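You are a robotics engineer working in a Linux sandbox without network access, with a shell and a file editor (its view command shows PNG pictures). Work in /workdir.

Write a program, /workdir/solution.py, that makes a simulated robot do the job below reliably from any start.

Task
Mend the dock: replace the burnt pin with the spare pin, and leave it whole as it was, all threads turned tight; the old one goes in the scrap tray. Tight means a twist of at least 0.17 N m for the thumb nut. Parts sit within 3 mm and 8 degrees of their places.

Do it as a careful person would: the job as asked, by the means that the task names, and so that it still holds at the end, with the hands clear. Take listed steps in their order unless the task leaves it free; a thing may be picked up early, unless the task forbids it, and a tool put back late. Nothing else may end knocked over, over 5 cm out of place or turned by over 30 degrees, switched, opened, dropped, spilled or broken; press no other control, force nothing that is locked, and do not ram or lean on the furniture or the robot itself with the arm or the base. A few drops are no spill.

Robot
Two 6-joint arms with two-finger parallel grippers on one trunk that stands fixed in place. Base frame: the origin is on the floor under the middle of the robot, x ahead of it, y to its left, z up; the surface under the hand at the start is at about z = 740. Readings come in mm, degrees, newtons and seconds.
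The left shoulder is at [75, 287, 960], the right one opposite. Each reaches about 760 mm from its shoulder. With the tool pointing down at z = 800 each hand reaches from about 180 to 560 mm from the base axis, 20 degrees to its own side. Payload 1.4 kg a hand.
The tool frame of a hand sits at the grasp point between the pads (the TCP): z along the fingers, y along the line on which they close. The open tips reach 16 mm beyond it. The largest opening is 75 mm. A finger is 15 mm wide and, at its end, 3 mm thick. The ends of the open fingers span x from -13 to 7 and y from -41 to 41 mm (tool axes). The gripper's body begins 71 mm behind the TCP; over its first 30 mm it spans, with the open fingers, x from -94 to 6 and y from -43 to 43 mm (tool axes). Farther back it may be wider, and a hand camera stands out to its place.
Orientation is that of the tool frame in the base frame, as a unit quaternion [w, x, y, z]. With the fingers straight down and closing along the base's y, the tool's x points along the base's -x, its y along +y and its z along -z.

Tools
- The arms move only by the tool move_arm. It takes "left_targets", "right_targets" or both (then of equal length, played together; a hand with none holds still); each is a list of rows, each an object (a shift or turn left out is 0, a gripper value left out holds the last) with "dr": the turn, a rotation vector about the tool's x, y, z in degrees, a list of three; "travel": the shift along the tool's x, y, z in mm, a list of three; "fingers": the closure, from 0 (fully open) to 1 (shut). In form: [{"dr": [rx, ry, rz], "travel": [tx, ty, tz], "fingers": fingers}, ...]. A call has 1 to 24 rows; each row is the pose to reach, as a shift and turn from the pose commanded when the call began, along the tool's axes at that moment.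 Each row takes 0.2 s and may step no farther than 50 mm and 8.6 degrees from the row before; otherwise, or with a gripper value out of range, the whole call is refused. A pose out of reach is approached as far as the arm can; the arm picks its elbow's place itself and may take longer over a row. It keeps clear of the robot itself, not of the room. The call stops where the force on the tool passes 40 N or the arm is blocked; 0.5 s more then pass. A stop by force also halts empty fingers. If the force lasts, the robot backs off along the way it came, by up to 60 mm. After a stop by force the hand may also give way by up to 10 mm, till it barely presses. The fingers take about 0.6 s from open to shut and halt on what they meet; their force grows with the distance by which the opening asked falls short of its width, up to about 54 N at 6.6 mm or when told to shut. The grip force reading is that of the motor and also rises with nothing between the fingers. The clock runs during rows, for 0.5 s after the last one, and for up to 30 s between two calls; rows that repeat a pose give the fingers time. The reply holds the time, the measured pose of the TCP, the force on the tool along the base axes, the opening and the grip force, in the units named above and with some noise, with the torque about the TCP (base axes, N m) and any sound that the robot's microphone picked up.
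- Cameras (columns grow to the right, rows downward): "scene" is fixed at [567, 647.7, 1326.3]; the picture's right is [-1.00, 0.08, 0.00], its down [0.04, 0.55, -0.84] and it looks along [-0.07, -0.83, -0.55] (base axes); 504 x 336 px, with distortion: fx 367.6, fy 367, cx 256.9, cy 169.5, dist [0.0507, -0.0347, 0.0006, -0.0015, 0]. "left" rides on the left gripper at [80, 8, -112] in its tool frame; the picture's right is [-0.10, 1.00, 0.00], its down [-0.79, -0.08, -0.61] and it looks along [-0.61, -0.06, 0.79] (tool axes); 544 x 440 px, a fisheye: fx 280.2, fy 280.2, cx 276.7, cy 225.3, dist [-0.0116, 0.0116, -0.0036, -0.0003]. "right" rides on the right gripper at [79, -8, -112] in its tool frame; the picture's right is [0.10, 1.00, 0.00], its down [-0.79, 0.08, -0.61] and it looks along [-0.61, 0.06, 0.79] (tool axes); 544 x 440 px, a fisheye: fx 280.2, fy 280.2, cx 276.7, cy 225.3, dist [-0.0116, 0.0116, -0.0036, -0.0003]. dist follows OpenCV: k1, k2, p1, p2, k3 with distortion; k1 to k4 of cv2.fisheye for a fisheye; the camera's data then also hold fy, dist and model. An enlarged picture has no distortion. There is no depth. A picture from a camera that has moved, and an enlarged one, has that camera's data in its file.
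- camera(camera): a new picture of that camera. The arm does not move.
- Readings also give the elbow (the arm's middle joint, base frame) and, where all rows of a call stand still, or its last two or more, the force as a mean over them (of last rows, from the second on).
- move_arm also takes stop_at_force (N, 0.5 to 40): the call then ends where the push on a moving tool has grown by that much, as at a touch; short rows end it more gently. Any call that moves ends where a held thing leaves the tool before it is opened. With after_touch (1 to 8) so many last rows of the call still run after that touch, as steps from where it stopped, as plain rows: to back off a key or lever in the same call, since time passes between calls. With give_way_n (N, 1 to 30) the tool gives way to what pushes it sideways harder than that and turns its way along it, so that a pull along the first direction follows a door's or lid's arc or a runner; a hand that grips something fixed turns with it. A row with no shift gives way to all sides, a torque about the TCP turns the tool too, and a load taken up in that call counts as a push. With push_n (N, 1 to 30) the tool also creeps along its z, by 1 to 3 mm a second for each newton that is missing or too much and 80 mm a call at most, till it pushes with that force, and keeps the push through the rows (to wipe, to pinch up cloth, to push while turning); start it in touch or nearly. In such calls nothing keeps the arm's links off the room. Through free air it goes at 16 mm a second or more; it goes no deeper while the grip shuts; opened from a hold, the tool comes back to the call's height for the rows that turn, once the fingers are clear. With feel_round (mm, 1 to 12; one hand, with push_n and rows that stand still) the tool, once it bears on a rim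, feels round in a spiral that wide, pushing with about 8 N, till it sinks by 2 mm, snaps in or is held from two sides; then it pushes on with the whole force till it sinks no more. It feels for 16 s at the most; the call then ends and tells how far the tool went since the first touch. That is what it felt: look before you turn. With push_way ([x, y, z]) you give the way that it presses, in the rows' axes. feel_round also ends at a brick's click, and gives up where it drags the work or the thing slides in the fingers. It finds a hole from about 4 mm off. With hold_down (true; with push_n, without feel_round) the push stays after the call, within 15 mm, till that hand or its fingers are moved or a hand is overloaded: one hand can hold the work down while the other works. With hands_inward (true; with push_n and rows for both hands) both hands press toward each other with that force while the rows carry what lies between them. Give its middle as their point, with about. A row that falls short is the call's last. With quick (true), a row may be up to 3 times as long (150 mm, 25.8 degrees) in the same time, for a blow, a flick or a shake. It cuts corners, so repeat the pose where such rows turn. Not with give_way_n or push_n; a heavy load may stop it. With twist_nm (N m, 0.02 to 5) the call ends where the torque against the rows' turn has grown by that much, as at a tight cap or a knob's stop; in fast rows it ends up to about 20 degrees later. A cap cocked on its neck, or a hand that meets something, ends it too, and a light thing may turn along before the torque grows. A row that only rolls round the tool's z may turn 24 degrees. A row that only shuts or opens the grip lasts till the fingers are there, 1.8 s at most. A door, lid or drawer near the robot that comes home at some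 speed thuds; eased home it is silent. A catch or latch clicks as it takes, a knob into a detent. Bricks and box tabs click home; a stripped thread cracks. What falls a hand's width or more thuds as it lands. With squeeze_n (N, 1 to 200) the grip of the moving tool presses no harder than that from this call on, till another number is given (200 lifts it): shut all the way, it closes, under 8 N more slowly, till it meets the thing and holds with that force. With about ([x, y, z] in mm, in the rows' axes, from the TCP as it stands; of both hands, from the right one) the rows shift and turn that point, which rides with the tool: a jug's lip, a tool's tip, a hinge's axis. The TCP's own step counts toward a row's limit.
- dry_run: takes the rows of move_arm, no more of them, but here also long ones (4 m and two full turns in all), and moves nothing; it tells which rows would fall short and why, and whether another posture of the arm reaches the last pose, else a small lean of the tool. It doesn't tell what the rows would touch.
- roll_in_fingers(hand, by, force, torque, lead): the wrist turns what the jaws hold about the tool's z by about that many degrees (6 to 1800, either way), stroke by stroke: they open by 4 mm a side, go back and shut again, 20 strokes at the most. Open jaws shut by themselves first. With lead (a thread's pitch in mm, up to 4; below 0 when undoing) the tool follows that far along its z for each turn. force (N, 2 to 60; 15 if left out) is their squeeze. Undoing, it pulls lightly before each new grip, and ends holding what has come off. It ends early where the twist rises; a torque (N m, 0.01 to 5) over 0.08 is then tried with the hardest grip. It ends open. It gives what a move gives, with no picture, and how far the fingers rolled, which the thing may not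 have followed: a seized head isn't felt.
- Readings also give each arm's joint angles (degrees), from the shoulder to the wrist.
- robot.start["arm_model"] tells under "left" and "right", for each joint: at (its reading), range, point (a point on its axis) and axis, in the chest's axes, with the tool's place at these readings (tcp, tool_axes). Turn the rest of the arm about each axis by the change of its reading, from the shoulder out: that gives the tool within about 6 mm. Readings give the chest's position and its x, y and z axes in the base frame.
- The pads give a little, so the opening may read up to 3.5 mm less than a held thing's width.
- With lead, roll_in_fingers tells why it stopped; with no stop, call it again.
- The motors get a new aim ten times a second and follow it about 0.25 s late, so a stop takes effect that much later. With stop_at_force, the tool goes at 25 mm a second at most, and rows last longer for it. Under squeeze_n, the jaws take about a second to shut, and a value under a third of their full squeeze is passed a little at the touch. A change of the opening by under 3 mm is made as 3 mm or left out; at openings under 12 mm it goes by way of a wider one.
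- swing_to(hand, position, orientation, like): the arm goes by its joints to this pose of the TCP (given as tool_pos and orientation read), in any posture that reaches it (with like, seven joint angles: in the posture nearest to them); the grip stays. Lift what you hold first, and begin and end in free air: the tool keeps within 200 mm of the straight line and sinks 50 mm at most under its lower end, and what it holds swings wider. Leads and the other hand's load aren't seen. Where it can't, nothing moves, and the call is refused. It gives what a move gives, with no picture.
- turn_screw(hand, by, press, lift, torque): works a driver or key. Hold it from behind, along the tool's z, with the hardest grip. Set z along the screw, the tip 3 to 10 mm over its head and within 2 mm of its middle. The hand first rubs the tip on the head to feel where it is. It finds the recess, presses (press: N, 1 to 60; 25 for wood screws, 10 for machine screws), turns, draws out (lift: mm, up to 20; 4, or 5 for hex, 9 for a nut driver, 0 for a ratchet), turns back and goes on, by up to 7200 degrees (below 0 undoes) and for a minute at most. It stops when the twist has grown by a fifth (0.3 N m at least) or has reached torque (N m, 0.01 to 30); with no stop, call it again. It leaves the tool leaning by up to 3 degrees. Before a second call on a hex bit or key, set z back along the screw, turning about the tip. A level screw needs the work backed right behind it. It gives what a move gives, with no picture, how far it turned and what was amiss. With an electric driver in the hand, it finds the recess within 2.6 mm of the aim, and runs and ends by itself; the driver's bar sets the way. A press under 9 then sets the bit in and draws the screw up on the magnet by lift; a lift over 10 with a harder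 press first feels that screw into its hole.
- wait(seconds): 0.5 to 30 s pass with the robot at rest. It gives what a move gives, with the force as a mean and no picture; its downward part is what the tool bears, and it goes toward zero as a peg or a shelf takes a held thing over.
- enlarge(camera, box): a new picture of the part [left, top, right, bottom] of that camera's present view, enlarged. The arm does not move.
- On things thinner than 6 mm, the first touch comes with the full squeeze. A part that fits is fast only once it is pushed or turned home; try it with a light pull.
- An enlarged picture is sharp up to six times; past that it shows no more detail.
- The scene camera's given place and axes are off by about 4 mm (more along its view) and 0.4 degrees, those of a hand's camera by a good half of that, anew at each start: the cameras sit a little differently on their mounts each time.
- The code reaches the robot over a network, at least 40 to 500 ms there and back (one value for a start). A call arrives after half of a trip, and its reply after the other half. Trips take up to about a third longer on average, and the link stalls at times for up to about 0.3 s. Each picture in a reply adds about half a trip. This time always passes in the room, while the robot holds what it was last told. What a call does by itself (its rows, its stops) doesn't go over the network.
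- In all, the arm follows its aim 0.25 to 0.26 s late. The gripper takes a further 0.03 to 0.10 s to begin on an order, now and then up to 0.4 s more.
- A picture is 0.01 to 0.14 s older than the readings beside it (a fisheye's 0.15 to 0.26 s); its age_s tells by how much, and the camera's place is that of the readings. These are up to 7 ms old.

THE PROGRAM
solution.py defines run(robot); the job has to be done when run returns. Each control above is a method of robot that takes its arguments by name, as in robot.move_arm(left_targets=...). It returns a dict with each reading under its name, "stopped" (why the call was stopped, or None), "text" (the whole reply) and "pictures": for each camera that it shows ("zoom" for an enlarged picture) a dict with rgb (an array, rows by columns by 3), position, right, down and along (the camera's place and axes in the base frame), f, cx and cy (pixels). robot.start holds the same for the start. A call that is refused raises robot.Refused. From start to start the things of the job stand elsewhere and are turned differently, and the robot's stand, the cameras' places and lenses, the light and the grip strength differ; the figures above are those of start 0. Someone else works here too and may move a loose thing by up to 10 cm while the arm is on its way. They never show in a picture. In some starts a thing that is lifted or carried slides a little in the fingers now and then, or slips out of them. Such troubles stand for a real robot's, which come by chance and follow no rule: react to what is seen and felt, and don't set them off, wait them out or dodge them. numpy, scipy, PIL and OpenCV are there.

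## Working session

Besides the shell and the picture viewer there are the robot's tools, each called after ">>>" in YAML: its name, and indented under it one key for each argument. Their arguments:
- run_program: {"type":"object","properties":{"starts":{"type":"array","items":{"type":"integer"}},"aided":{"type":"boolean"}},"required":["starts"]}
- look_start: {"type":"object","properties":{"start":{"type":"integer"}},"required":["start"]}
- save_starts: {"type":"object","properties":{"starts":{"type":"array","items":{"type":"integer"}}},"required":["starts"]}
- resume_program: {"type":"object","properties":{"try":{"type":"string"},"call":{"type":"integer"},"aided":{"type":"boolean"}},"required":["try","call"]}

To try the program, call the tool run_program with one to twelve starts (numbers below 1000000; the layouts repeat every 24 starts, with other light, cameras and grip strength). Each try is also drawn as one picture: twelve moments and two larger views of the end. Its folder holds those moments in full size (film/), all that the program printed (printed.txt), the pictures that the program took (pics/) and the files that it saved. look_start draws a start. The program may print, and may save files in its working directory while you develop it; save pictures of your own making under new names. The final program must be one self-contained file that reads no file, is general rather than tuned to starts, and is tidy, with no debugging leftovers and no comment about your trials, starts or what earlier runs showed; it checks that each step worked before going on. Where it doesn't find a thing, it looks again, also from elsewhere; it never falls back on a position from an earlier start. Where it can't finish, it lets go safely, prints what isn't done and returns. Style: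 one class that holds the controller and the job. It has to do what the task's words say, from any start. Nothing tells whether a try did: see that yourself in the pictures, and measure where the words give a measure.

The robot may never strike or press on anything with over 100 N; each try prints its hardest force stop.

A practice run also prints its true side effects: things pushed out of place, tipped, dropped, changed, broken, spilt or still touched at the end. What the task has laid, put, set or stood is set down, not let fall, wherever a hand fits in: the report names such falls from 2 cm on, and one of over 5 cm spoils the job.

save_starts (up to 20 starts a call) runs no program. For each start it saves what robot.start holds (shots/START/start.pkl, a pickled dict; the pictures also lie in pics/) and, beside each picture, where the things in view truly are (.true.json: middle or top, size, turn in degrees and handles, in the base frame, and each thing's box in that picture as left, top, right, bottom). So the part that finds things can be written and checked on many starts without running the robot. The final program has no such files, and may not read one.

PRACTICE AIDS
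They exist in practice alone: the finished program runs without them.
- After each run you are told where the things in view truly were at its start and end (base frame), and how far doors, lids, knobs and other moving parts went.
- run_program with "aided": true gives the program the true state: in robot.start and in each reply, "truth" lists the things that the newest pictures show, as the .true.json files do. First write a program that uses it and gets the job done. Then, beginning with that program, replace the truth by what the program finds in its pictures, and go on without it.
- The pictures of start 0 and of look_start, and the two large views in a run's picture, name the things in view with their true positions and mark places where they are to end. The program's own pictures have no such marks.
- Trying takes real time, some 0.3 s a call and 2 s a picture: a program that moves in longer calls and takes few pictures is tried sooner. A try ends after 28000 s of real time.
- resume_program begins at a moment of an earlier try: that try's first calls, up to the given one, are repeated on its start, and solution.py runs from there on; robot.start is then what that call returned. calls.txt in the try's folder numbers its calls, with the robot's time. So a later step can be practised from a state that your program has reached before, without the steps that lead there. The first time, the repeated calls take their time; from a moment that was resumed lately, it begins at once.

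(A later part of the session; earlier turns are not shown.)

```bash
cd /workdir; cat src/a_geo.py src/b_arm.py
```

```text
"""Mends the charger dock: takes it apart, swaps the burnt pin for the spare and builds it up again.

Solid models of the parts are fitted to the pictures of the hand cameras. The fixed base of the dock tells
where a hand truly is, and each part is measured before it is taken, in the fingers, and once it is down.
Lengths are in mm, angles in degrees, and poses are 4 x 4 matrices or stacks of them.
"""
from collections import Counter
from contextlib import suppress
from functools import lru_cache
from itertools import product
from types import SimpleNamespace as Record

import cv2
import numpy as np
from scipy.spatial import ConvexHull
from scipy.spatial.transform import Rotation

# ---------------------------------------------------------------- poses

UP = np.array([0.0, 0.0, 1.0])
DOWN = np.diag([-1.0, 1.0, -1.0])
FAR = 1e6


def size(vectors):
    return np.sqrt(np.einsum("...i,...i", vectors, vectors))


def unit(vectors):
    return vectors / (size(vectors)[..., None] + 1e-12)


def turn(vectors):
    vectors = np.array(vectors, float)
    return Rotation.from_rotvec(vectors.reshape(-1, 3), degrees=True).as_matrix().reshape(vectors.shape + (3,))


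def turn_of(matrices):
    return Rotation.from_matrix(np.array(matrices).reshape(-1, 3, 3)).as_rotvec(True).reshape(matrices.shape[:-1])


def pose(rotation=np.eye(3), position=(0, 0, 0)):
    result = np.zeros(np.broadcast_shapes(np.shape(rotation)[:-2], np.shape(position)[:-1]) + (4, 4))
    result[..., :3, :3], result[..., :3, 3], result[..., 3, 3] = rotation, position, 1.0
    return result


def frame_of(axes, position=(0, 0, 0)):
    return pose(Rotation.from_matrix(np.array(axes, float).T).as_matrix(), position)


def shift(x=0.0, y=0.0, z=0.0):
    return pose(position=np.stack(np.broadcast_arrays(x, y, z), -1))


def spin(yaw):
    return pose(turn(np.multiply.outer(yaw, UP)))


def twist(six):
    return pose(turn(np.asarray(six)[..., 3:]), np.asarray(six)[..., :3])


def twist_of(transform):
    return np.concatenate([transform[..., :3, 3], turn_of(transform[..., :3, :3])], -1)


def inv(transform):
    return np.linalg.inv(transform)


def apply(transform, points):
    return np.asarray(points, float) @ np.swapaxes(transform[..., :3, :3], -1, -2) + (
        transform[..., None, :3, 3] if transform.ndim > 2 else transform[:3, 3])


def offset(first, second):
    """The shift and turn, along the base axes, that lead from the second pose to the first."""
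    rotation = first[..., :3, :3] @ np.swapaxes(second[..., :3, :3], -1, -2)
    return np.concatenate([first[..., :3, 3] - second[..., :3, 3], turn_of(rotation)], -1)


def displaced(transform, six):
    return pose(turn(six[..., 3:]) @ transform[..., :3, :3], transform[..., :3, 3] + six[..., :3])


def carry_over(transform):
    """Maps a small motion in the axes of a frame to the same motion in the axes it is placed in."""
    rotation, (x, y, z) = transform[:3, :3], transform[:3, 3]
    lever = np.radians(np.array([[0, -z, y], [z, 0, -x], [-y, x, 0]]) @ rotation)
    return np.block([[rotation, lever], [np.zeros((3, 3)), rotation]])


def aim(heading, lean):
    """Rotation of the tool: fingers down, their tips leaning towards the heading."""
    return turn(np.multiply.outer(heading, UP)) @ turn(np.multiply.outer(lean, (0, -1, 0))) @ DOWN


def bearing(vectors):
    return np.degrees(np.arctan2(vectors[..., 1], vectors[..., 0]))


def wrap(angle):
    return (angle + 180.0) % 360.0 - 180.0


def angle_between(first, second):
    return np.degrees(np.arccos(np.clip((first * second).sum(-1), -1, 1)))


def ramp(value, zero, one):
    return np.clip((value - zero) / (one - zero), 0, 1)


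def meet(eye, ways, height):
    """Where rays from the place of a pose come down to a height."""
    return eye[:3, 3] + ways * (height - eye[2, 3]) / np.minimum(ways[..., 2:], -1e-3)


def grid(*axes):
    return [part.ravel() for part in np.meshgrid(*axes, indexing="ij")]


# ---------------------------------------------------------------- solids; a body is a shape with a pose

MAT, PALE, ORANGE, DARK, RED, BRASS, BLUE, OTHER = range(8)


def hull(corners, colour):
    """A convex solid of one colour, given by its corners."""
    corners = np.array(corners, float)
    found = ConvexHull(corners)
    planes = found.equations[np.unique(found.equations.round(4), axis=0, return_index=True)[1]]
    corners = corners[found.vertices]
    on = np.abs(corners @ planes[:, :3].T + planes[:, 3]) < 1e-2
    lines = [(corners[i], corners[j]) for i in range(len(corners)) for j in range(i) if (on[i] & on[j]).sum() >= 2]
    return Record(round=False, colour=colour, planes=planes, lines=lines, corners=corners, centre=corners.mean(0),
                  radius=size(corners - corners.mean(0)).max())


def block(xs, ys, zs, colour, bevel=0.0):
    corners = []
    for cuts in bevel * (1 - np.eye(3)):
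        corners += zip(*grid(*[(low + cut, high - cut) for (low, high), cut in zip((xs, ys, zs), cuts)]))
    return hull(corners, colour)


def lathe(profile, colour, y=0.0):
    """A solid of revolution about an upright axis, given by its convex (radius, height) profile."""
    profile, at = np.array(profile, float), np.array([0.0, y, 0.0])
    planes, heights = ConvexHull(profile).equations, profile[:, 1]
    return Record(round=True, colour=colour, profile=profile, at=at, planes=planes[np.abs(planes[:, 1:]).sum(1) > 1e-6],
                  sides=[(a, b) for a, b in zip(profile, np.roll(profile, -1, 0)) if a[0] + b[0] > 0],
                  centre=at + UP * (heights.min() + heights.max()) / 2,
                  radius=np.hypot(profile[:, 0].max(), np.ptp(heights) / 2))


def rod(radius, low, high, colour, y=0.0, bevel=0.0):
    top = [(radius, high - bevel), (radius - bevel, high)] if bevel else [(radius, high)]
    return lathe([(0, low), (radius, low), *top, (0, high)], colour, y)


def shape_of(*solids):
    points = [outline(solid, solid.centre + (FAR, 0, 0), np.clip(solid.radius / 9, 3, 9))[0] for solid in solids]
    points = np.vstack(points + [solid.corners for solid in solids if not solid.round])
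    centre = (points.min(0) + points.max(0)) / 2
    return Record(solids=solids, points=points, centre=centre, radius=size(points - centre).max(),
                  box=(points.min(0), points.max(0)), outermost=points[ConvexHull(points).vertices])


def outline(solid, eye, step):
    """Points on the edges of a solid and on its contour as seen from the eye, with their tangents."""
    points, tangents, lines = [np.zeros((0, 3))], [np.zeros((0, 3))], [] if solid.round else solid.lines
    if solid.round:
        x, y, z = eye - solid.at
        for (r0, z0), (r1, z1) in solid.sides:
            cosine = (r0 + (r1 - r0) / (z1 - z0) * (z - z0)) / (np.hypot(x, y) + 1e-9) if z1 != z0 else 1.0
            for sign in (-1, 1) if abs(cosine) < 1 else ():
                angle = np.arctan2(y, x) + sign * np.arccos(cosine)
                out = np.array([np.cos(angle), np.sin(angle), 0.0])
                lines.append((solid.at + out * r0 + UP * z0, solid.at + out * r1 + UP * z1))
        for radius, height in solid.profile[solid.profile[:, 0] > 0]:
            angle = np.linspace(0, 2 * np.pi, max(8, int(2 * np.pi * radius / step)), endpoint=False)
            points.append(solid.at + UP * height + radius * np.c_[np.cos(angle), np.sin(angle), 0 * angle])
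            tangents.append(np.c_[-np.sin(angle), np.cos(angle), 0 * angle])
    for start, end in lines:
        count = int(size(end - start) / step + 0.3)
        points.append(start + np.outer((np.arange(count) + 0.5) / max(count, 1), end - start))
        tangents.append(np.tile(unit(end - start), (count, 1)))
    return np.vstack(points), np.vstack(tangents)


def hit_hull(solid, eye, rays):
    slope = rays @ solid.planes[:, :3].T
    reach = -(solid.planes[:, :3] @ eye + solid.planes[:, 3]) / np.where(np.abs(slope) < 1e-12, 1e-12, slope)
    enter, leave = np.where(slope < 0, reach, -FAR).max(1), np.where(slope >= 0, reach, FAR).min(1)
    return np.where((enter < leave) & (enter > 0), enter, FAR)


def hit_lathe(solid, eye, rays):
    eye, best = eye - solid.at, np.full(len(rays), FAR)
    across, along, away = size(rays[:, :2]) ** 2, rays[:, :2] @ eye[:2], eye[:2] @ eye[:2]
    rise = np.where(np.abs(rays[:, 2]) < 1e-9, 1e-9, rays[:, 2])
    for (r0, z0), (r1, z1) in solid.sides:
        if z0 == z1:
            reach = (z0 - eye[2]) / rise
            square = away + reach * (2 * along + reach * across)
            good = (reach > 0) & (square >= min(r0, r1) ** 2) & (square <= max(r0, r1) ** 2)
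            best = np.where(good & (reach < best), reach, best)
            continue
        slope = (r1 - r0) / (z1 - z0)
        base = r0 + slope * (eye[2] - z0)
        a, b = across - (slope * rise) ** 2 + 1e-12, along - base * slope * rise
        disc = b * b - a * (away - base * base)
        for sign in (-1, 1):
            reach = (-b + sign * np.sqrt(np.maximum(disc, 0))) / a
            height = eye[2] + reach * rise
            good = (disc > 0) & (reach > 0) & (height >= min(z0, z1)) & (height <= max(z0, z1))
            best = np.where(good & (reach < best), reach, best)
    return best


def cast(bodies, rays):
    """Distance and colour of what rays from the origin meet first."""
    depth, colour = np.full(len(rays), FAR), np.full(len(rays), MAT)
    for shape, placed in bodies:
        eye, local = inv(placed)[:3, 3], rays @ placed[:3, :3]
        for solid in shape.solids:
            centre = solid.centre - eye
            near = np.flatnonzero(centre @ centre - (local @ centre) ** 2 < solid.radius ** 2 + 1e-3)
            if len(near):
                reach = (hit_lathe if solid.round else hit_hull)(solid, eye, local[near])
                closer = reach < depth[near]
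                depth[near[closer]], colour[near[closer]] = reach[closer], solid.colour
    return depth, colour


def distance(shape, points, limit):
    """A lower bound of the distance from each point to a shape, up to the limit."""
    result = np.full(points.shape[:-1], float(limit))
    close = ((points > shape.box[0] - limit) & (points < shape.box[1] + limit)).all(-1)
    points, best = points[close], result[close]
    for solid in shape.solids:
        near = np.flatnonzero(size(points - solid.centre) < solid.radius + limit)
        local = np.c_[size((points[near] - solid.at)[:, :2]), points[near, 2]] if solid.round else points[near]
        best[near] = np.minimum(best[near], (local @ solid.planes[:, :-1].T + solid.planes[:, -1]).max(1))
    result[close] = best
    return result


def room(shape, poses, bodies, limit):
    """For each pose of a shape, how far it keeps from the bodies, up to the limit."""
    result = np.full(len(poses), float(limit))
    for other, placed in bodies:
        relative = inv(placed) @ poses
        near = size(apply(relative, [shape.centre])[:, 0] - other.centre) < shape.radius + other.radius + limit
        for mover, fixed, poses_in in ((shape, other, relative[near]), (other, shape, inv(relative[near]))):
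            result[near] = np.minimum(result[near], distance(fixed, apply(poses_in, mover.points), limit).min(1))
    return result


# ---------------------------------------------------------------- pictures

def picture_of(data, whole=None):
    """A picture with its lens, and for each pixel how well it fits each colour; whole is what it enlarges."""
    rgb = np.asarray(data["rgb"]).astype(np.float32)
    axes = frame_of([data["right"], data["down"], data["along"]])[:3, :3]
    smooth = cv2.GaussianBlur(rgb, (0, 0), 0.7)
    logs = np.log(smooth + 8)
    warm, yellow, bright = logs[..., 0] - logs[..., 1], logs[..., 1] - logs[..., 2], smooth.mean(2)
    mat = (warm < -0.17) & (yellow > 0.05) & (bright > 45)
    if whole:
        tint = whole.tint
    elif mat.sum() > 2000:
        tint = np.median(warm[mat]) + 0.30, np.median(yellow[mat]) - 0.14, np.median(bright[mat])
    else:
        tint = 0.0, 0.04, 100.0
    warm, yellow, bright = warm - tint[0], yellow - tint[1], bright / tint[2]
    cool, blue = ramp(warm, -0.12, -0.2), ramp(yellow, -0.15, -0.35)
    grey = (1 - cool) * ramp(warm, 0.3, 0.18)
    brown = ramp(warm, 0.1, 0.18) * ramp(warm, 0.75, 0.55) * ramp(yellow, 0.34, 0.24)
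    dim = np.maximum(ramp(bright, 0.33, 0.25) * ramp(warm, 0.45, 0.3), 0.45 * ramp(bright, 0.58, 0.45))
    colours = np.stack([
        cool * (1 - blue) * ramp(bright, 0.2, 0.35),
        grey * ramp(bright, 0.55, 0.8),
        ramp(warm, 0.18, 0.32) * ramp(yellow, 0.25, 0.42) * ramp(bright, 0.25, 0.4),
        np.maximum(np.maximum(grey, brown) * ramp(bright, 0.85, 0.6), dim),
        ramp(warm, 0.35, 0.6) * ramp(yellow, 0.42, 0.28),
        ramp(yellow, 0.2, 0.4) * ramp(warm, 0.7, 0.5),
        cool * blue]).astype(np.float32)
    return Record(rgb=rgb, colours=colours, tint=tint, axes=axes, turned=whole.axes.T @ axes if whole else np.eye(3),
                  fisheye=data["dist"] if data.get("model") == "fisheye" else None, corner=np.array(rgb.shape[1::-1]),
                  focal=np.array([data["f"], data.get("fy", data["f"])]), centre=np.array([data["cx"], data["cy"]]))


def project(picture, points):
    """Pixels of points given in the frame of the camera."""
    x, y, z = np.moveaxis(points @ picture.turned, -1, 0)
    scale = 1 / np.maximum(z, 1e-3)
    if picture.fisheye is not None:
        out = np.hypot(x, y) + 1e-9
        angle = np.minimum(np.arctan2(out, z), 1.5)
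        scale = angle * np.polyval([*picture.fisheye[::-1], 1], angle ** 2) / out
    return np.stack([x * scale, y * scale], -1) * picture.focal + picture.centre


def rays_of(picture, pixels):
    """Directions of pixels of a whole, fisheye picture."""
    flat = (pixels - picture.centre) / picture.focal
    angle = size(flat)
    for _ in range(4):
        angle = size(flat) / np.polyval([*picture.fisheye[::-1], 1], angle ** 2)
    return np.c_[unit(flat) * np.sin(angle)[:, None], np.cos(angle)]


def inside(picture, pixels, margin):
    good = ((pixels >= margin) & (pixels <= picture.corner - 1 - margin)).all(-1)
    if picture.fisheye is None:
        return good
    return good & (size(pixels - picture.centre) < 1.07 * picture.focal[0] - margin)


def likeness(picture, colour, pixels, beside=None):
    """How well pixels fit a colour. Next to another colour, whatever differs from that may pass for the mat."""
    column, row = np.moveaxis(np.clip(np.rint(pixels), 0, picture.corner - 1).astype(int), -1, 0)
    value = picture.colours[colour, row, column]
    if beside is None:
        return value
    return np.maximum(value, (colour == MAT) * 0.7 * (1 - picture.colours[beside, row, column]))


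# ---------------------------------------------------------------- fitting shapes to pictures

def edges_of(picture, shape, placed, others):
    """The borders between two colours that a body should show in a picture, as points of its shape."""
    eye, focal = inv(placed)[:3, 3], picture.focal[0]
    found = [outline(solid, eye, min(5 * size(solid.centre - eye) / focal, solid.radius / 4))
< truncated lines 338-347 >
...across[keep] @ placed[:3, :3],
                  before=colour[1, keep], after=colour[2, keep])


def edge_score(edges, poses, gap):
    """For each pose, the share of the edges that have their two colours on their two sides."""
    total = 1.0
    for side, colour, beside in ((-gap, edges.before, edges.after), (gap, edges.after, edges.before)):
        pixels = project(edges.picture, apply(poses, edges.points + side * edges.across))
        total = total * likeness(edges.picture, colour, pixels, beside)
    return total.sum(1) / (len(edges.points) + 3)


def edge_offsets(edges, placed, reach):
    """How far across each edge the picture shows it (pixels), how sure that is, and how it moves with the pose."""
    picture = edges.picture
    at = project(picture, apply(placed, edges.points))
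    along, across = (unit(project(picture, apply(placed, edges.points + 0.01 * way)) - at)
                     for way in (edges.along, edges.across))
    normal = unit(across - along * (across * along).sum(1, keepdims=True))
    slopes = ((project(picture, apply(placed @ twist(0.01 * np.eye(6)), edges.points)) - at) * normal).sum(2).T * 100
    steps = np.arange(-reach - 4, reach + 4.1, 0.5)
    line = at[:, None] + normal[:, None] * steps[:, None]
    before = likeness(picture, edges.before[:, None], line, edges.after[:, None])
    after = likeness(picture, edges.after[:, None], line, edges.before[:, None])
    rgb = sum(cv2.remap(picture.rgb, (line + along[:, None] * k).astype(np.float32), None, cv2.INTER_LINEAR,
                        borderMode=cv2.BORDER_REPLICATE) for k in (-1.2, 0, 1.2)) / 3
    match = (before[:, 2:-14] + before[:, 4:-12]) * (after[:, 12:-4] + after[:, 14:-2]) / 4
    change = unit(rgb[:, 12:-4] - rgb[:, 4:-12])
    steep = ((rgb[:, 9:-7] - rgb[:, 7:-9]) * change).sum(2)
    merit = match * np.sqrt(np.maximum(steep, 0)) * np.exp(-0.5 * (steps[8:-8] / (reach + 1)) ** 2)
    rows, best = np.arange(len(at)), merit.argmax(1)
    rise = np.diff((rgb[rows[:, None], best[:, None] + np.arange(3, 13)] * change[rows, best, None]).sum(2), axis=1)
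    rise = np.maximum(rise - 0.3 * rise.max(1, keepdims=True), 0) + 1e-6
    found = steps[best + 8] + (rise * (np.arange(9) - 4.5)).sum(1) / rise.sum(1) * 0.5
    sure = ramp(match[rows, best], 0.15, 0.6) * ramp(steep[rows, best], 1.5, 6.0)
    return found, sure * inside(picture, at + normal * found[:, None], 4), slopes


def spread(*deviations):
    return np.diag(np.square(np.array(deviations, float)))


def level_spread(placed, across, height, tilt, yaw):
    """A covariance that is given along the base axes, in the axes of a pose."""
    into = np.kron(np.eye(2), placed[:3, :3].T)
    return into @ spread(across, across, height, tilt, tilt, yaw) @ into.T


def align(picture, bodies, covariance, others, tries=300):
    """Moves bodies as one to where their edges best meet the picture; gives the score and the first one's pose."""
    first, random = bodies[0][1], np.random.default_rng(0)
    parts = [(edges_of(picture, *body, [*bodies[:i], *bodies[i + 1:], *others]), inv(first) @ body[1])
             for i, body in enumerate(bodies)]
    weights = np.array([len(edges.points) + 1e-6 for edges, _ in parts])
    pixels = max(1.0, 0.5 * picture.focal[0] / size(first[:3, 3]))
    for scale, gap in ((1.3, 6), (0.5, 4), (0.2, 3), (0.08, 1.7)):
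        moves = random.multivariate_normal(np.zeros(6), covariance * scale ** 2, tries)
        moves[0] = 0
        poses = first @ twist(moves)
        scores = weights @ [edge_score(edges, poses @ local, gap * pixels) for edges, local in parts] / weights.sum()
        first = poses[scores.argmax()]
    return scores.max(), first


def fit(pictures, shape, guess, covariance, others, start, riders=(), reaches=(9, 5, 3, 2)):
    """Refines the pose of a shape in the camera's frame; riders are bodies that sit on it with a little play."""
    shapes = [shape] + [rider for rider, _ in riders]
    guesses = [guess] + [local for _, local in riders]
    poses = [start] + guesses[1:]
    prior = np.diag(np.tile([0.7, 0.7, 0.15, 0.15, 0.15, 0.5], len(shapes)) ** -2.0)
    prior[:6, :6] = inv(covariance)
    for reach in reaches:
        bodies = list(zip(shapes, [poses[0]] + [poses[0] @ local for local in poses[1:]]))
        parts = [(np.zeros(0), np.zeros(0), np.zeros((0, len(prior))))]
        for i, body in enumerate(bodies):
            for picture in pictures:
                edges = edges_of(picture, *body, [*bodies[:i], *bodies[i + 1:], *others])
                if len(edges.points):
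                    found, sure, own = edge_offsets(edges, body[1], reach)
                    slopes = np.zeros((len(own), len(prior)))
                    slopes[:, :6] = own @ carry_over(inv(body[1]) @ poses[0])
                    slopes[:, 6 * i:6 * i + 6] = own
                    parts.append((found, sure, slopes))
        found, sure, slopes = (np.concatenate(part) for part in zip(*parts))
        away, step = twist_of(inv(np.array(guesses)) @ poses).ravel(), np.zeros(len(prior))
        for width in np.geomspace(reach + 1.0, max(0.7, reach / 5), 6):
            weighted = slopes.T * sure / (1 + ((found - slopes @ step) / width) ** 2) ** 2
            information = prior + weighted @ slopes
            step = np.linalg.solve(information, weighted @ found - prior @ away)
        poses = list(poses @ twist(step.reshape(-1, 6)))
    count = int(((np.abs(found - slopes @ step) < np.maximum(1.3, 0.3 * size(slopes[:, :3]))) & (sure > 0.3)).sum())
    return Record(pose=poses[0], riders=poses[1:], count=count, expected=len(found), share=count / (len(found) + 3),
                  covariance=inv(information)[:6, :6])


def match(pictures, shape, guess, covariance, others, riders=()):
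    """Finds a shape near a guess, first in the whole picture and then also in its enlargements."""
    bodies = [(shape, guess)] + [(rider, guess @ local) for rider, local in riders]
    start = align(pictures[0], bodies, covariance, others)[1]
    found = fit(pictures[:1], shape, guess, covariance, others, start, riders, (6, 3, 2))
    return fit(pictures, shape, guess, covariance, others, found.pose, riders) if pictures[1:] else found


# ---------------------------------------------------------------- the arms

JOINTS = [0, 1, 3, 4, 5, 6]
ELBOW, WRIST = 2, 3
STRETCHED = 34.0
PER_ROW = np.array([4.0, 3.0, 5.0, 6.0, 6.0, 20.0])
REMAINDER = spread(2.0, 2.0, 1.6, 0.3, 0.3, 0.3)
STAND = (200.0, 890.0)
PAD = np.array([-1.0, 0.0, 10.0])


@lru_cache(None)
def gripper(width, colour=OTHER, margin=0.0):
    camera = [(x, y, z) for x, z in ((90, -102), (107, -124), (85, -141), (68, -119)) for y in (-23, 23)]
    solids = [block((-94, 9), (-45 - width / 2, 45 + width / 2), (-230, -55), OTHER), hull(camera, OTHER)]
    for side in (-1, 1):
        sections = [[(x, side * (width / 2 + y), z) for x, y in (
            (front + margin, -margin), (back - margin, -margin), (front + margin, thick + margin), (back, 3 + margin))]
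            for z, front, back, thick in ((16 + margin, 6, -6.4, 2.95), (-11.7, 6.15, -27.1, 7.7), (-55, 7, -69, 25))]
        solids += [hull(sections[0] + sections[1], colour), hull(sections[1] + sections[2], colour)]
    return shape_of(*solids)


def read_pose(reading, name):
    rotation = Rotation.from_quat(np.roll(reading[name + "_orientation"], -1))
    return pose(rotation.as_matrix(), reading[name + "_tool_pos"])


def arm_of(name, start):
    """An arm's joints, with a Kalman filter for the difference between its readings and its true pose.

    The state holds six joint offsets, a shift of the whole arm, and a remainder that is
    valid only near the place of the last look. The lead is how far the command runs ahead of the soft arm."""
    model, camera, read = start["arm_model"][name], start["pictures"][name], read_pose(start, name)
    chest = frame_of(start["chest axes"], start["chest position"])
    covariance = spread(5, 1, 1, 4, 4, 4, 30, 30, 15, *[0] * 6)
    covariance[9:, 9:] = REMAINDER
    return Record(name=name, home=np.array(model["at"])[JOINTS], range=np.array(model["range"])[JOINTS],
                  tool=chest @ frame_of(model["tool_axes"], model["tcp"]),
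                  points=apply(chest, np.array(model["point"])[JOINTS]),
                  axes=unit(np.array(model["axis"])[JOINTS] @ chest[:3, :3].T),
                  mount=inv(read) @ frame_of([camera[axis] for axis in ("right", "down", "along")], camera["position"]),
                  state=np.zeros(15), covariance=covariance, anchor=read, command=read, lead=np.zeros(6),
                  calibrated=False)


def links(arm, joints):
    """The tool's pose as it is read at these joint angles, and how it moves with each joint (base axes)."""
    total, points, axes = pose(position=0 * joints[..., :3]), [], []
    rotations = np.moveaxis(turn(arm.axes * (joints - arm.home)[..., None]), -3, 0)
    for point, axis, rotation in zip(arm.points, arm.axes, rotations):
        points.append(total[..., :3, :3] @ point + total[..., :3, 3])
        axes.append(total[..., :3, :3] @ axis)
        total = total @ pose(rotation, point - rotation @ point)
    tool, points, axes = total @ arm.tool, np.stack(points, -2), np.stack(axes, -2)
    moves = np.concatenate([np.radians(np.cross(axes, tool[..., None, :3, 3] - points)), axes], -1)
    return tool, np.swapaxes(moves, -1, -2)


def solve(arm, goals, seeds, limits):
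    """Joint angles for poses of the tool as it is read, and how far they miss them."""
    stack, weight = goals.shape[:-2], np.array([1, 1, 1, 3, 3, 3.0])
    joints = np.broadcast_to(seeds, stack + (6,)).reshape(-1, 6).copy()
    goals, misses, busy = goals.reshape(-1, 4, 4), np.zeros(len(joints)), np.arange(len(joints))
    for _ in range(30):
        if not len(busy):
            break
        tools, moves = links(arm, joints[busy])
        miss, moves = offset(goals[busy], tools) * weight, moves * weight[:, None]
        across = np.swapaxes(moves, 1, 2)
        step = np.linalg.solve(across @ moves + 0.02 * np.eye(6), across @ miss[..., None])[..., 0]
        ahead = np.clip(joints[busy] + step / np.maximum(1, np.abs(step).max(1, keepdims=True) / 20), *limits.T)
        moving = np.abs(ahead - joints[busy]).max(1) > 0.004
        joints[busy], misses[busy] = ahead, size(miss)
        busy = busy[moving]
    return joints.reshape(stack + (6,)), misses.reshape(stack)


def nearness(arm, tools):
    away = (tools - arm.anchor)[..., :3, :]
    return np.exp(-((size(away[..., 3]) + 150 * size(away[..., 2])) / 170) ** 2)[..., None]


def rough_pose(arm, joints):
    return shift(*arm.state[6:9]) @ links(arm, joints + arm.state[:6])[0]


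def true_pose(arm, joints):
    tools = rough_pose(arm, joints)
    return displaced(tools, arm.state[9:] * nearness(arm, tools))


def radial(arm, points):
    """The heading from an arm's shoulder to points."""
    return bearing(points - arm.points[0] - arm.state[6:9])


def swivel(arm, tools):
    """How far the heading of the tool is turned from the radial one."""
    return wrap(bearing(tools[..., :3, 1]) - 90 - radial(arm, tools[..., :3, 3]))


def joints_for(arm, goals, margin=1.5):
    """The joint readings at which the tool truly has these poses, and how far they miss them."""
    rough = shift(*-arm.state[6:9]) @ displaced(goals, -arm.state[9:] * nearness(arm, goals))
    limits = arm.range + arm.state[:6, None] + margin * np.outer([1, 1, 4, 1, 1, 1], [1, -1])
    seeds = arm.home + np.zeros(goals.shape[:-2] + (6,))
    seeds[..., 0] += arm.axes[0, 2] * wrap(radial(arm, goals[..., :3, 3]) - radial(arm, arm.tool[:3, 3]))
    seeds[..., 5] += arm.axes[5, 2] * (swivel(arm, goals) - swivel(arm, arm.tool))
    joints, misses = solve(arm, rough, np.clip(seeds, *limits.T), limits)
    return joints - arm.state[:6], misses


def posture(arm, tools):
    """The cost of the tool's swivel and lean; infinite where the wrist can't do them."""
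    lean = np.degrees(np.arcsin(np.clip((np.cross(tools[..., :3, 1], UP) * tools[..., :3, 2]).sum(-1), -1, 1)))
    cost = (swivel(arm, tools) / 150) ** 2 + ((lean - 15) / 35) ** 2
    return np.where((np.abs(swivel(arm, tools)) < 135) & (tools[..., 2, 2] < -0.5), cost, np.inf)


def strain(arm, tools):
    """How badly poses suit an arm: infinite out of reach, and high where it is stretched, folded or twisted."""
    joints, misses = joints_for(arm, tools, 2.5)
    elbow, back = joints[..., ELBOW], apply(tools, np.array([(80, 0, -112), (-94, 0, -100)]))
    cost = (6 * ramp(elbow, 60, STRETCHED) ** 3 + ramp(elbow, 110, 150) + 0.5 * ramp(joints[..., WRIST], 80, 86)
            + posture(arm, tools))
    off_stand = ((back[..., 0] > STAND[0]) | (back[..., 2] > STAND[1])).all(-1)
    return np.where((misses < 0.3) & (elbow > STRETCHED) & off_stand, cost, np.inf)


def state_slopes(arm, joints):
    """How the tool moves, in its own axes, with each part of the filter's state."""
    tool, moves = links(arm, joints + arm.state[:6])
    return np.kron(np.eye(2), tool[:3, :3].T) @ np.c_[moves, np.eye(6, 3), np.eye(6)]


def predict(arm, joints, noise):
    """Carries the filter to these readings; gives the covariance of the tool's pose in its own axes."""
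    tool = rough_pose(arm, joints)
    keep = np.r_[np.ones(9), np.repeat(nearness(arm, tool), 6)]
    arm.state, arm.covariance, arm.anchor = arm.state * keep, arm.covariance * np.outer(keep, keep), tool
    arm.covariance[9:, 9:] += REMAINDER * (1 + noise - keep[-1] ** 2)
    slopes = state_slopes(arm, joints)
    return slopes @ arm.covariance @ slopes.T


def correct(arm, joints, tool, covariance):
    """Takes over a pose of the tool that was fitted with what predict gave as its prior."""
    slopes = state_slopes(arm, joints)
    gain = arm.covariance @ slopes.T @ inv(slopes @ arm.covariance @ slopes.T)
    arm.covariance = arm.covariance - gain @ slopes @ arm.covariance + gain @ covariance @ gain.T
    for _ in range(4):
        arm.state = arm.state + gain @ twist_of(inv(true_pose(arm, joints)) @ tool)
        arm.anchor = rough_pose(arm, joints)


def pad_at(points, heading, lean):
    """Tool poses with the middle of the pads over these points and the lowest fingertip level with them."""
    rotation = aim(heading, lean)
    drop = -(rotation @ (np.array([(6, 0, 16), (-6.4, 0, 16)]) - PAD).T)[..., 2, :].min(-1)
    return pose(rotation, points - rotation @ PAD + np.multiply.outer(drop, UP))


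def paced(path, gentle=False):
    """Rows along a path of joint angles, as fast as the arm follows well; if gentle, with a slow start and end."""
    rows = np.r_[0, np.cumsum((np.abs(np.diff(path, axis=0)) / PER_ROW).max(1) + 1e-6)]
    share = np.linspace(0, 1, int(min(1.4 * rows[-1] + 3 if gentle else rows[-1] + 1, 23)) + 1)[1:]
    share = share ** 2 * (3 - 2 * share) if gentle else share
    return np.array([np.interp(rows[-1] * share, rows, joint) for joint in path.T]).T
```

```bash
cd /workdir; cat src/c_things.py; sed -n 1,330p src/d_job.py
```

```text
# ---------------------------------------------------------------- the things, each in a frame at its foot

TABLE = 740.0
STUD_Y, LIVE_Y = 72.0, -23.0
STUD_TOP, SOCKET_TOP, THREAD, PITCH, NUT_WIDTH = 82.0, 38.0, 6.0, 1.0, 24.0
BASE_TOP, TRAY_FLOOR = 22.0, 4.0


def pin(colour, tip):
    return shape_of(rod(7, 0, 32, colour, bevel=1.0), rod(3, 32, 44, tip, bevel=1.2))


def post(y):
    angles, heights = grid(np.radians(np.arange(0, 360, 60)), (BASE_TOP, 54))
    hexagon = hull(np.c_[10 * np.cos(angles), y + 10 * np.sin(angles), heights], PALE)
    return hexagon, rod(3, 54, STUD_TOP, PALE, y, 1.0)


def socket(y):
    return lathe([(8.25, BASE_TOP), (10.5, BASE_TOP), (10.5, SOCKET_TOP), (8.25, SOCKET_TOP)], PALE, y)


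DOCK = shape_of(block((-55, 55), (-100, 100), (0, 21.85), PALE, 1.25), *post(STUD_Y), *post(-STUD_Y),
                socket(0), socket(LIVE_Y))
BRIDGE = shape_of(block((-24, 24), (-86, 86), (0, 10), ORANGE))
RING = shape_of(lathe([(45.9, 0), (53.95, 0), (53.95, 16.9), (51.9, 19), (48.9, 19), (45.9, 15)], DARK),
                *[block((-12, 12), ys, (0, 6), DARK, 0.5) for ys in ((-84, -50), (50, 84))])
NUT = shape_of(rod(12.48, 14, 25, DARK), rod(7, 0, 14, BRASS))
TRAY = shape_of(*[block(xs, (-51, 51), (0, 35), RED) for xs in ((-45, -42), (42, 45))],
                *[block((-41, 41), ys, (0, 35), RED) for ys in ((-55, -52), (52, 55))],
                block((-43, 43), (-53, 53), (0, TRAY_FLOOR), RED))

ROUND_ABOUT = spin(np.arange(0, 360, 15.0))


def grasp_of(sites, sink, width, opening):
    """A way to grip. The fingers close along the y of one of the sites, with their tips lower by sink."""
    return Record(sites=sites, sink=sink, width=width, opening=opening)


def thing_of(name, shape, colour, seat=None, entry=0.0, grasps=(), tilts=(0,)):
    """A thing that can be moved.

    Its seat is its place in the dock, and it meets the dock at the height entry above that. The first of its
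    grasps is the usual one. After a fall it has about one of the tilts."""
    return Record(name=name, shape=shape, colour=colour, seat=seat, entry=entry, grasps=grasps, tilts=tilts,
                  round=all(solid.round for solid in shape.solids), pose=None, last=None,
                  seated=False, tight=False, trapped=False)


def end_to_end(length):
    return grasp_of(shift(z=length / 2) @ twist([[0, 0, 0, 90, 0, 0], [0, 0, 0, -90, 0, 0]]), 5.5, length, length + 14)


def pin_of(name, colour, tip, y):
    grasps = [grasp_of(ROUND_ABOUT @ shift(z=25.5), 5.5, 14, 28), end_to_end(44)]
    return thing_of(name, pin(colour, tip), colour, shift(0, y, BASE_TOP), SOCKET_TOP - BASE_TOP, grasps, (0, 90))


def nut_of(name, y):
    grasps = [grasp_of(ROUND_ABOUT @ shift(z=20), 4.5, NUT_WIDTH, 42), end_to_end(25)]
    return thing_of(name, NUT, DARK, shift(0, y, 70), STUD_TOP - 70, grasps, (0, 69, 90, 180))


def ring_of():
    sites = np.concatenate([ROUND_ABOUT @ shift(0, y, 12.5) for y in (-50, 50)])
    return thing_of("ring", RING, DARK, shift(z=64), STUD_TOP - 64, [grasp_of(sites, 5, 7.5, 26)], (0, 22, 45))


def bridge_of():
    sites = np.concatenate([shift(0, np.arange(-60, 61, 15.0), 5) @ spin(yaw) for yaw in (-90, 90)])
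    return thing_of("bridge", BRIDGE, ORANGE, shift(z=54), STUD_TOP - 54, [grasp_of(sites, 3, 48, 68)], (0, 22, 45))


def lowest(shape, poses):
    return (poses[..., 2, :3] @ shape.outermost.T).min(-1) + poses[..., 2, 3]


def tipped(thing, tilt, headings, rolls=0.0):
    """Poses in which a thing touches the ground with its middle over the origin: rolled, tilted, then turned."""
    headings, rolls = grid(headings, rolls)
    poses = spin(headings) @ twist([0, 0, 0, 0, tilt, 0]) @ spin(rolls) @ shift(*-thing.shape.centre)
    return shift(z=-lowest(thing.shape, poses)) @ poses


def grips_of(thing, grasp, placed):
    """The poses of the tool, in the frame of a thing that lies so, in which it can use a grasp, and their costs."""
    sites = placed @ grasp.sites
    sites = sites[np.abs(sites[:, 2, 1]) < (0.4 if thing.round else 0.6)]
    index, leans = grid(np.arange(len(sites)), np.arange(-45, 53, 7.5))
    points, ways = sites[index, :3, 3], sites[index, :3, 1]
    sinks = np.minimum(grasp.sink, points[:, 2] - lowest(thing.shape, placed) - 1.5)
    tools = pad_at(np.outer(-sinks, UP), bearing(ways) - 90, leans)
    grips = inv(placed) @ pose(turn(np.degrees(np.cross(tools[:, :3, 1], ways))), points) @ tools
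    off_middle = np.abs(np.cross(apply(placed, thing.shape.centre) - points, ways)[:, 2])
    costs = off_middle / 40 + 3 * np.abs(ways[:, 2]) + 4 * (grasp is not thing.grasps[0])
    free = room(gripper(grasp.opening), grips, [(thing.shape, np.eye(4))], 3) > 2
    return grips[free], costs[free]


def tilt_of(placed):
    return angle_between(placed[..., :3, 2], UP)


def levelled(placed):
    return shift(*placed[:2, 3], TABLE) @ spin(bearing(placed[:3, 1]) - 90)


def unspun(placed):
    """The same pose of a round thing, spun about its own axis till its y is level."""
    return placed @ spin(np.degrees(np.arctan2(placed[2, 1], placed[2, 0])) if tilt_of(placed) % 170 > 10 else 0.0)


# ---------------------------------------------------------------- the job

CELL = 5.0
CELLS = np.stack(np.meshgrid(np.arange(200, 760, CELL), np.arange(-620, 620, CELL), TABLE, indexing="ij"), -1)[:, :, 0]
HOVER, WIDE = 22.0, 66.0
NUT_GRIP, NUT_OPEN, SNUG, TIGHT = (0, 0, 16.5), 38, 0.2, 0.3


def crossed(poses, costs, ways, extra=0.0):
    """Each of the poses with each of the ways in which a thing can be turned there, and what they cost."""
    return (poses[:, None] @ ways).reshape(-1, 4, 4), (costs[:, None] + extra + np.zeros(len(ways))).ravel()


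def merit(found):
    return found.share


class DockMender:
    """The controller of both arms, of which one works at a time, and the job that they do.

    InterruptedError ends a step that has to be begun anew, and RuntimeError the job."""

    def __init__(self, robot):
        self.robot, self.reading = robot, robot.start
        self.arms = [arm_of(name, robot.start) for name in ("right", "left")]
        self.nuts = [nut_of("first thumb nut", -STUD_Y), nut_of("second thumb nut", STUD_Y)]
        self.ring, self.bridge = ring_of(), bridge_of()
        self.burnt, self.spare = pin_of("burnt pin", DARK, DARK, 0), pin_of("spare pin", RED, BRASS, 0)
        self.live, self.tray = pin_of("blue pin", BLUE, BRASS, LIVE_Y), thing_of("scrap tray", TRAY, RED)
        self.things = [*self.nuts, self.ring, self.bridge, self.burnt, self.live, self.spare, self.tray]
        self.dock, self.held, self.hold, self.grasp, self.pictures = None, None, None, None, []
        self.clear, self.surveyed = np.zeros(CELLS.shape[:2], bool), False

    # ------------------------------------------------------------ where things are

    def joints(self):
        arm = self.arm
        seeds = np.array(self.reading[arm.name + "_joint angles"])[JOINTS]
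        return solve(arm, read_pose(self.reading, arm.name), seeds, arm.range + (-20, 20))[0]

    def tool(self):
        return true_pose(self.arm, self.joints())

    def eye(self):
        return self.tool() @ self.arm.mount

    def heading(self, near):
        return near + wrap(bearing(self.tool()[:3, 1]) - 90 - near)

    def width(self):
        return self.reading[self.arm.name + "_width"]

    def hands(self):
        """The arms that can do the next move."""
        return [self.arm] if self.held else [arm for arm in self.arms if arm.calibrated]

    def bodies(self, *but):
        """The dock and the things that lie in known places."""
        known = [thing for thing in self.things if thing.pose is not None and not any(thing is one for one in but)]
        return [(DOCK, self.dock)] * (self.dock is not None) + [(thing.shape, thing.pose) for thing in known]

    def hand_in_view(self, load=True):
        into = inv(self.arm.mount)
        hand = [(gripper(round(self.width()), margin=1.2), into)]
        return hand + ([(self.held.shape, into @ self.hold)] if self.held and load else [])

    def in_view(self, *but):
        """All that the camera may see, in its frame."""
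        into = inv(self.eye())
        return (self.hand_in_view(not any(self.held is one for one in but))
                + [(shape, into @ placed) for shape, placed in self.bodies(*but)])

    def clearance(self, shape, poses, limit, *but, floor=TABLE):
        return np.minimum(lowest(shape, poses) - floor, room(shape, poses, self.bodies(*but), limit))

    def lose(self, thing, where):
        thing.pose, thing.last, thing.seated = None, where, False

    # ------------------------------------------------------------ moving

    def send(self, commands, width=None, **options):
        """Plays commanded poses as rows, and notices when the load has slipped out."""
        arm = self.arm
        rows = [{"travel": row[:3].tolist(), "dr": row[3:].tolist()} for row in twist_of(inv(arm.command) @ commands)]
        if width is not None:
            rows[0]["fingers"] = float(np.clip(1 - width / 75, 0, 1))
        self.reading = self.robot.move_arm(**{arm.name + "_targets": rows}, **options)
        short = self.reading["stopped"] or "out of reach" in self.reading["text"]
        arm.command = read_pose(self.reading, arm.name) if short else commands[-1]
        self.check_load()
        return not short

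    def wait(self, seconds):
        self.reading = self.robot.wait(seconds=seconds)
        self.check_load()

    def check_load(self):
        if self.held and self.width() < self.grasp.width / 3:
            thing, self.held = self.held, None
            self.lose(thing, self.tool() @ self.hold)
            raise InterruptedError(f"the {thing.name} slipped out")

    def follow(self, path, width=None, first=False, **options):
        """Follows rows of joint angles; the fingers take a width on the way, or else first."""
        commands = displaced(links(self.arm, path)[0], self.arm.lead)
        return self.send(np.concatenate([self.arm.command[None]] * first + [commands]), width, quick=True, **options)

    def glide(self, goal, step=5.0):
        """Goes straight to a pose that is near."""
        arm = self.arm
        way = offset(displaced(links(arm, joints_for(arm, goal, 0.5)[0])[0], arm.lead), arm.command)
        share = np.linspace(0, 1, int(min(size(way) / step, 20)) + 3)[1:, None]
        return self.send(displaced(arm.command, way * share ** 2 * (3 - 2 * share)), quick=True)

    def fingers(self, width, squeeze=200):
        self.send(self.arm.command[None], width, squeeze_n=squeeze)

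    def travel(self, goal, width=None):
        """Goes to a pose in an arc that is high enough to keep the hand and its load clear."""
        arm, ends = self.arm, np.array([self.tool(), shift(z=4) @ goal])
        hand, share = gripper(round(max(self.width(), width or 0))), np.linspace(0, 1, 40)[:, None]
        weights = share ** np.arange(4) * (1 - share) ** np.arange(3, -1, -1) * (1, 3, 3, 1)
        first, last, best = self.joints(), joints_for(arm, ends[1])[0], (-np.inf, None)
        for ceiling in ends[:, 2, 3].min() + np.arange(0, 330, 25):
            path = weights @ [first, *joints_for(arm, shift(z=np.maximum(ceiling - ends[:, 2, 3], 0)) @ ends)[0], last]
            tools = true_pose(arm, path)
            gaps = self.clearance(hand, tools, 25, floor=TABLE + 30)
            if self.held:
                gaps = np.minimum(gaps, self.clearance(self.held.shape, tools @ self.hold, 25, floor=TABLE + 30))
            away = [size((tools - end)[:, :2, 3]) + size(offset(tools, end)[:, 3:]) for end in ends]
            spare = (gaps - np.minimum(22, np.minimum(gaps[0] + away[0] / 3, gaps[-1] + away[1] / 3))).min()
            best = max(best, (spare, path), key=lambda option: option[0])
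            if spare > -2.5:
                break
        arm.lead = arm.lead * (0.5, 0.5, 1, 0.5, 0.5, 0)
        if not self.follow(paced(best[1], True), width):
            if "out of reach" in self.reading["text"]:
                self.refold()
            raise InterruptedError("the arm was stopped on its way")

    def refold(self):
        """Swings an overstretched arm a little way back, into the posture with the elbow up."""
        arm, like = self.arm, list(self.reading[self.arm.name + "_joint angles"])
        goal = read_pose(self.reading, arm.name) @ shift(z=-45)
        goal[:3, 3] += 20 * unit(arm.points[1] - goal[:3, 3])
        like[JOINTS[ELBOW]] = float(arm.home[ELBOW])
        quaternion = np.roll(Rotation.from_matrix(goal[:3, :3]).as_quat(), 1).tolist()
        self.reading = self.robot.swing_to(hand=arm.name, position=goal[:3, 3].tolist(), orientation=quaternion,
                                           like=like)
        arm.command, arm.lead = goal, np.zeros(6)
        self.check_load()

    def rest_pose(self, arm):
        side = np.sign(arm.points[0, 1])
        return pose(aim(25 * side, 10), arm.points[0] * (1, 1, 0) + (230, 110 * side, TABLE + 250))

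    def use(self, arm):
        """Changes hands; the idle arm waits at its own side."""
        if arm is not self.arm:
            self.travel(self.rest_pose(self.arm))
            self.arm = arm

    def steer(self, goal, across=0.0, height=0.0):
        """Glides to a pose and adds these shares of what is missing to the lead; gives what is missing."""
        if not self.glide(goal):
            raise InterruptedError("the arm was stopped")
        miss, limit = offset(goal, self.tool()), np.repeat([20, 4], 3)
        self.arm.lead = np.clip(self.arm.lead + miss * np.insert(np.full(5, across), 2, height), -limit, limit)
        return miss

    def lower(self, goal, tolerance=2.0):
        """Lowers the tool through free air onto a pose; tells whether nothing was in the way.

        The joints' friction is steady only while the arm keeps sinking, so it starts higher up for a second go."""
        for _ in range(3):
            if self.tool()[2, 3] - goal[2, 3] < 15:
                self.steer(shift(z=25) @ goal)
            for height, share in ((12, 0.9), (8, 0.5), (4, 0.3), (0, 0.0)):
                miss = self.steer(shift(z=height) @ goal, 0.7, share)
                if miss[2] < -6 and height < 12:
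                    return False
            if size(miss[:2]) < tolerance and abs(miss[2]) < 3:
                break
        return True

    def press(self, goal, depth=4.0):
        """Lowers the tool till it bears lightly on something; gives how far it then is above the goal."""
        height = above = self.tool()[2, 3] - goal[2, 3]
        while height > -depth:
            height, before = max(height - 5, -depth), above
            above = height - self.steer(shift(z=height) @ goal)[2]
            if above - height > 5 and before - above < 1.5:
                break
        return above

    def feel(self):
        """Feels round under a light push till the load sinks. Only a stop tells where the command is after that."""
        command = self.arm.command
        if self.send(np.array([command] * 2), push_n=7, feel_round=4, push_way=(-command[2, :3]).tolist()):
            self.send(shift(z=[-4, -8]) @ command, stop_at_force=0.5)

    def rise(self, height):
        """Draws the hand straight up; tells whether it came free."""
        goal = shift(z=height) @ self.tool()
        self.glide(shift(z=6) @ goal)
        return goal[2, 3] - self.tool()[2, 3] < max(10, height / 3)

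    # ------------------------------------------------------------ seeing

    def snap(self, pause=1.0):
        self.wait(pause)
        self.pictures = [picture_of(self.robot.camera(camera=self.arm.name)["pictures"][self.arm.name])]

    def zoom(self, point, radius):
        """Adds an enlargement of what lies round a point."""
        whole, seen = self.pictures[0], apply(inv(self.eye()), point)
        at, half = project(whole, seen), max(45, whole.focal[0] * radius / size(seen))
        if inside(whole, at, 12):
            box = np.r_[np.maximum(at - half, 0), np.minimum(at + half, whole.corner)].astype(int).tolist()
            reply = self.robot.enlarge(camera=self.arm.name, box=box)
            self.pictures.append(picture_of(reply["pictures"]["zoom"], whole))

    def look(self, *spots):
        """Takes a picture and enlarges spots of it, then measures the load and the true pose of the hand."""
        for wary in (True, False):
            self.snap()
            if self.take_bearings(wary):
                break
        for spot in spots:
            self.zoom(*spot)
        if self.held:
            self.measure_load()
        if spots:
            self.take_bearings(False)
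        self.map_mat()

    def take_bearings(self, wary):
        """Corrects the hand's pose by the dock; if wary, it refuses a pose so far off that the arm may be swinging."""
        arm, joints = self.arm, self.joints()
        expected = predict(arm, joints, 0.1)
        tool, seated = self.tool(), [thing for thing in self.things if thing.seated]
        over, into = carry_over(inv(self.dock) @ tool), inv(tool @ arm.mount)
        riders = [(thing.shape, inv(self.dock) @ thing.pose) for thing in seated]
        others = self.hand_in_view() + [(shape, into @ placed) for shape, placed in self.bodies(*seated)[1:]]
        found = match(self.pictures, DOCK, into @ self.dock, over @ expected @ over.T, others, riders)
        if found.expected < 40:
            return True
        if found.share < 0.45:
            return False
        seen = self.dock @ inv(arm.mount @ found.pose)
        jump = twist_of(inv(tool) @ seen)
        if wary and jump @ inv(expected) @ jump > 30:
            return False
        correct(arm, joints, seen, inv(over) @ found.covariance @ inv(over).T)
        for thing, local in zip(seated, found.riders):
            if self.pictures[1:] and not thing.round:
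                thing.pose = self.dock @ levelled(local) @ shift(z=thing.seat[2, 3] - TABLE)
        return True

    def map_mat(self):
        """Notes which cells of the table show the bare mat."""
        whole, points = self.pictures[0], apply(inv(self.eye()), CELLS.reshape(-1, 3))
        pixels = project(whole, points)
        seen = inside(whole, pixels, 8) & (size(points) < 520)
        seen[seen] = cast(self.in_view(), unit(points[seen]))[0] == FAR
        seen = cv2.erode(seen.reshape(self.clear.shape).astype(np.uint8), np.ones((5, 5))) > 0
        self.clear[seen] = likeness(whole, MAT, pixels).reshape(self.clear.shape)[seen] > 0.4

    def measure_load(self):
        """Measures how the load sits in the fingers, where it may have slid or swung about their line."""
        thing, into = self.held, inv(self.arm.mount)
        pivot, others, options = carry_over(inv(self.hold) @ shift(*PAD)), self.in_view(thing), []
        for slide, swing in ((1.0, 2.0), (4.0, 8.0), (8.0, 25.0)):
            covariance = pivot @ spread(slide, 0.4, slide, 0.7 + swing / 8, swing, 0.7 + swing / 8) @ pivot.T
            options.append(match(self.pictures, thing.shape, into @ self.hold, covariance, others))
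            if options[-1].share > 0.7:
                break
        found = max(options, key=lambda option: option.share)
        if found.share > 0.4:
            self.hold = self.arm.mount @ found.pose

    def measure(self, thing, guess, across=5.0, height=2.0, tilt=1.5):
        """Fits a thing that lies near a guess; the result holds its pose in the base frame."""
        eye = self.eye()
        covariance = level_spread(guess, across, height, tilt, across)
        found = match(self.pictures, thing.shape, inv(eye) @ guess, covariance, self.in_view(thing))
        found.pose = unspun(eye @ found.pose) if thing.round else eye @ found.pose
        found.good = found.share > 0.55 and found.count > 25
        return found

    def exposed(self, thing, placed):
        """The share of a thing that is in the picture and hidden by nothing else."""
        points = apply(inv(self.eye()) @ placed, thing.shape.points)
        free = cast(self.in_view(thing), unit(points))[0] > size(points) - 2
        return (free & inside(self.pictures[0], project(self.pictures[0], points), 4)).mean()

    def patches(self, thing):
        """The rays to each patch of a thing's colour that nothing known explains, and that is about its size."""
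        whole, eye = self.pictures[0], self.eye()
        rows, columns = np.nonzero(whole.colours[thing.colour] > 0.5)
        pixels = np.c_[columns, rows].astype(float)
        rays = rays_of(whole, pixels)
        colours, ways = cast(self.in_view(thing), rays)[1], rays @ eye[:3, :3].T
        reach = (TABLE + 20 - eye[2, 3]) / np.minimum(ways[:, 2], -1e-3)
        points = eye[:3, 3] + ways * reach[:, None]
        keep = (inside(whole, pixels, 4) & (colours != thing.colour) & (colours != OTHER)
                & ((points > CELLS[0, 0]) & (points < CELLS[-1, -1]))[:, :2].all(1))
        mask = np.zeros(whole.rgb.shape[:2], np.uint8)
        mask[rows[keep], columns[keep]] = 1
        mask = cv2.morphologyEx(mask, cv2.MORPH_OPEN, np.ones((3, 3)))
        joined = cv2.dilate(mask, np.ones((3, 3) if thing.round else (19, 19)))
        labels = (cv2.connectedComponents(joined)[1] * mask)[rows, columns]
        areas = np.bincount(labels, (reach / whole.focal[0]) ** 2, 1) / thing.shape.radius ** 2
        return [ways[labels == label] for label in range(1, len(areas)) if 0.06 < areas[label] < 4]

    def placings(self, thing, ways, tilt, levels):
        """Poses in which a thing with that tilt would fill a patch: a row for each turn, a column for each level."""
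        eye, shape = self.eye()[:3, 3], thing.shape
        headings = np.arange(0, 360, 20 if thing.round else 45) if tilt % 180 else 0
        rolls = 0 if thing.round else np.arange(0, 180, 20)
        poses = shift(z=TABLE + levels) @ tipped(thing, tilt, headings, rolls)[:, None]
        middles = (poses @ np.append(shape.solids[0].centre if thing.round else shape.centre, 1))[..., :3] - eye
        slope = np.percentile(ways / ways[:, 2:], (1, 99), axis=0).mean(0)
        return pose(position=slope * middles[..., 2:] - middles) @ poses

    def resting(self, thing, ways):
        """Poses in which a thing would fill a patch and touch the table or something on it."""
        found = []
        for tilt in thing.tilts:
```

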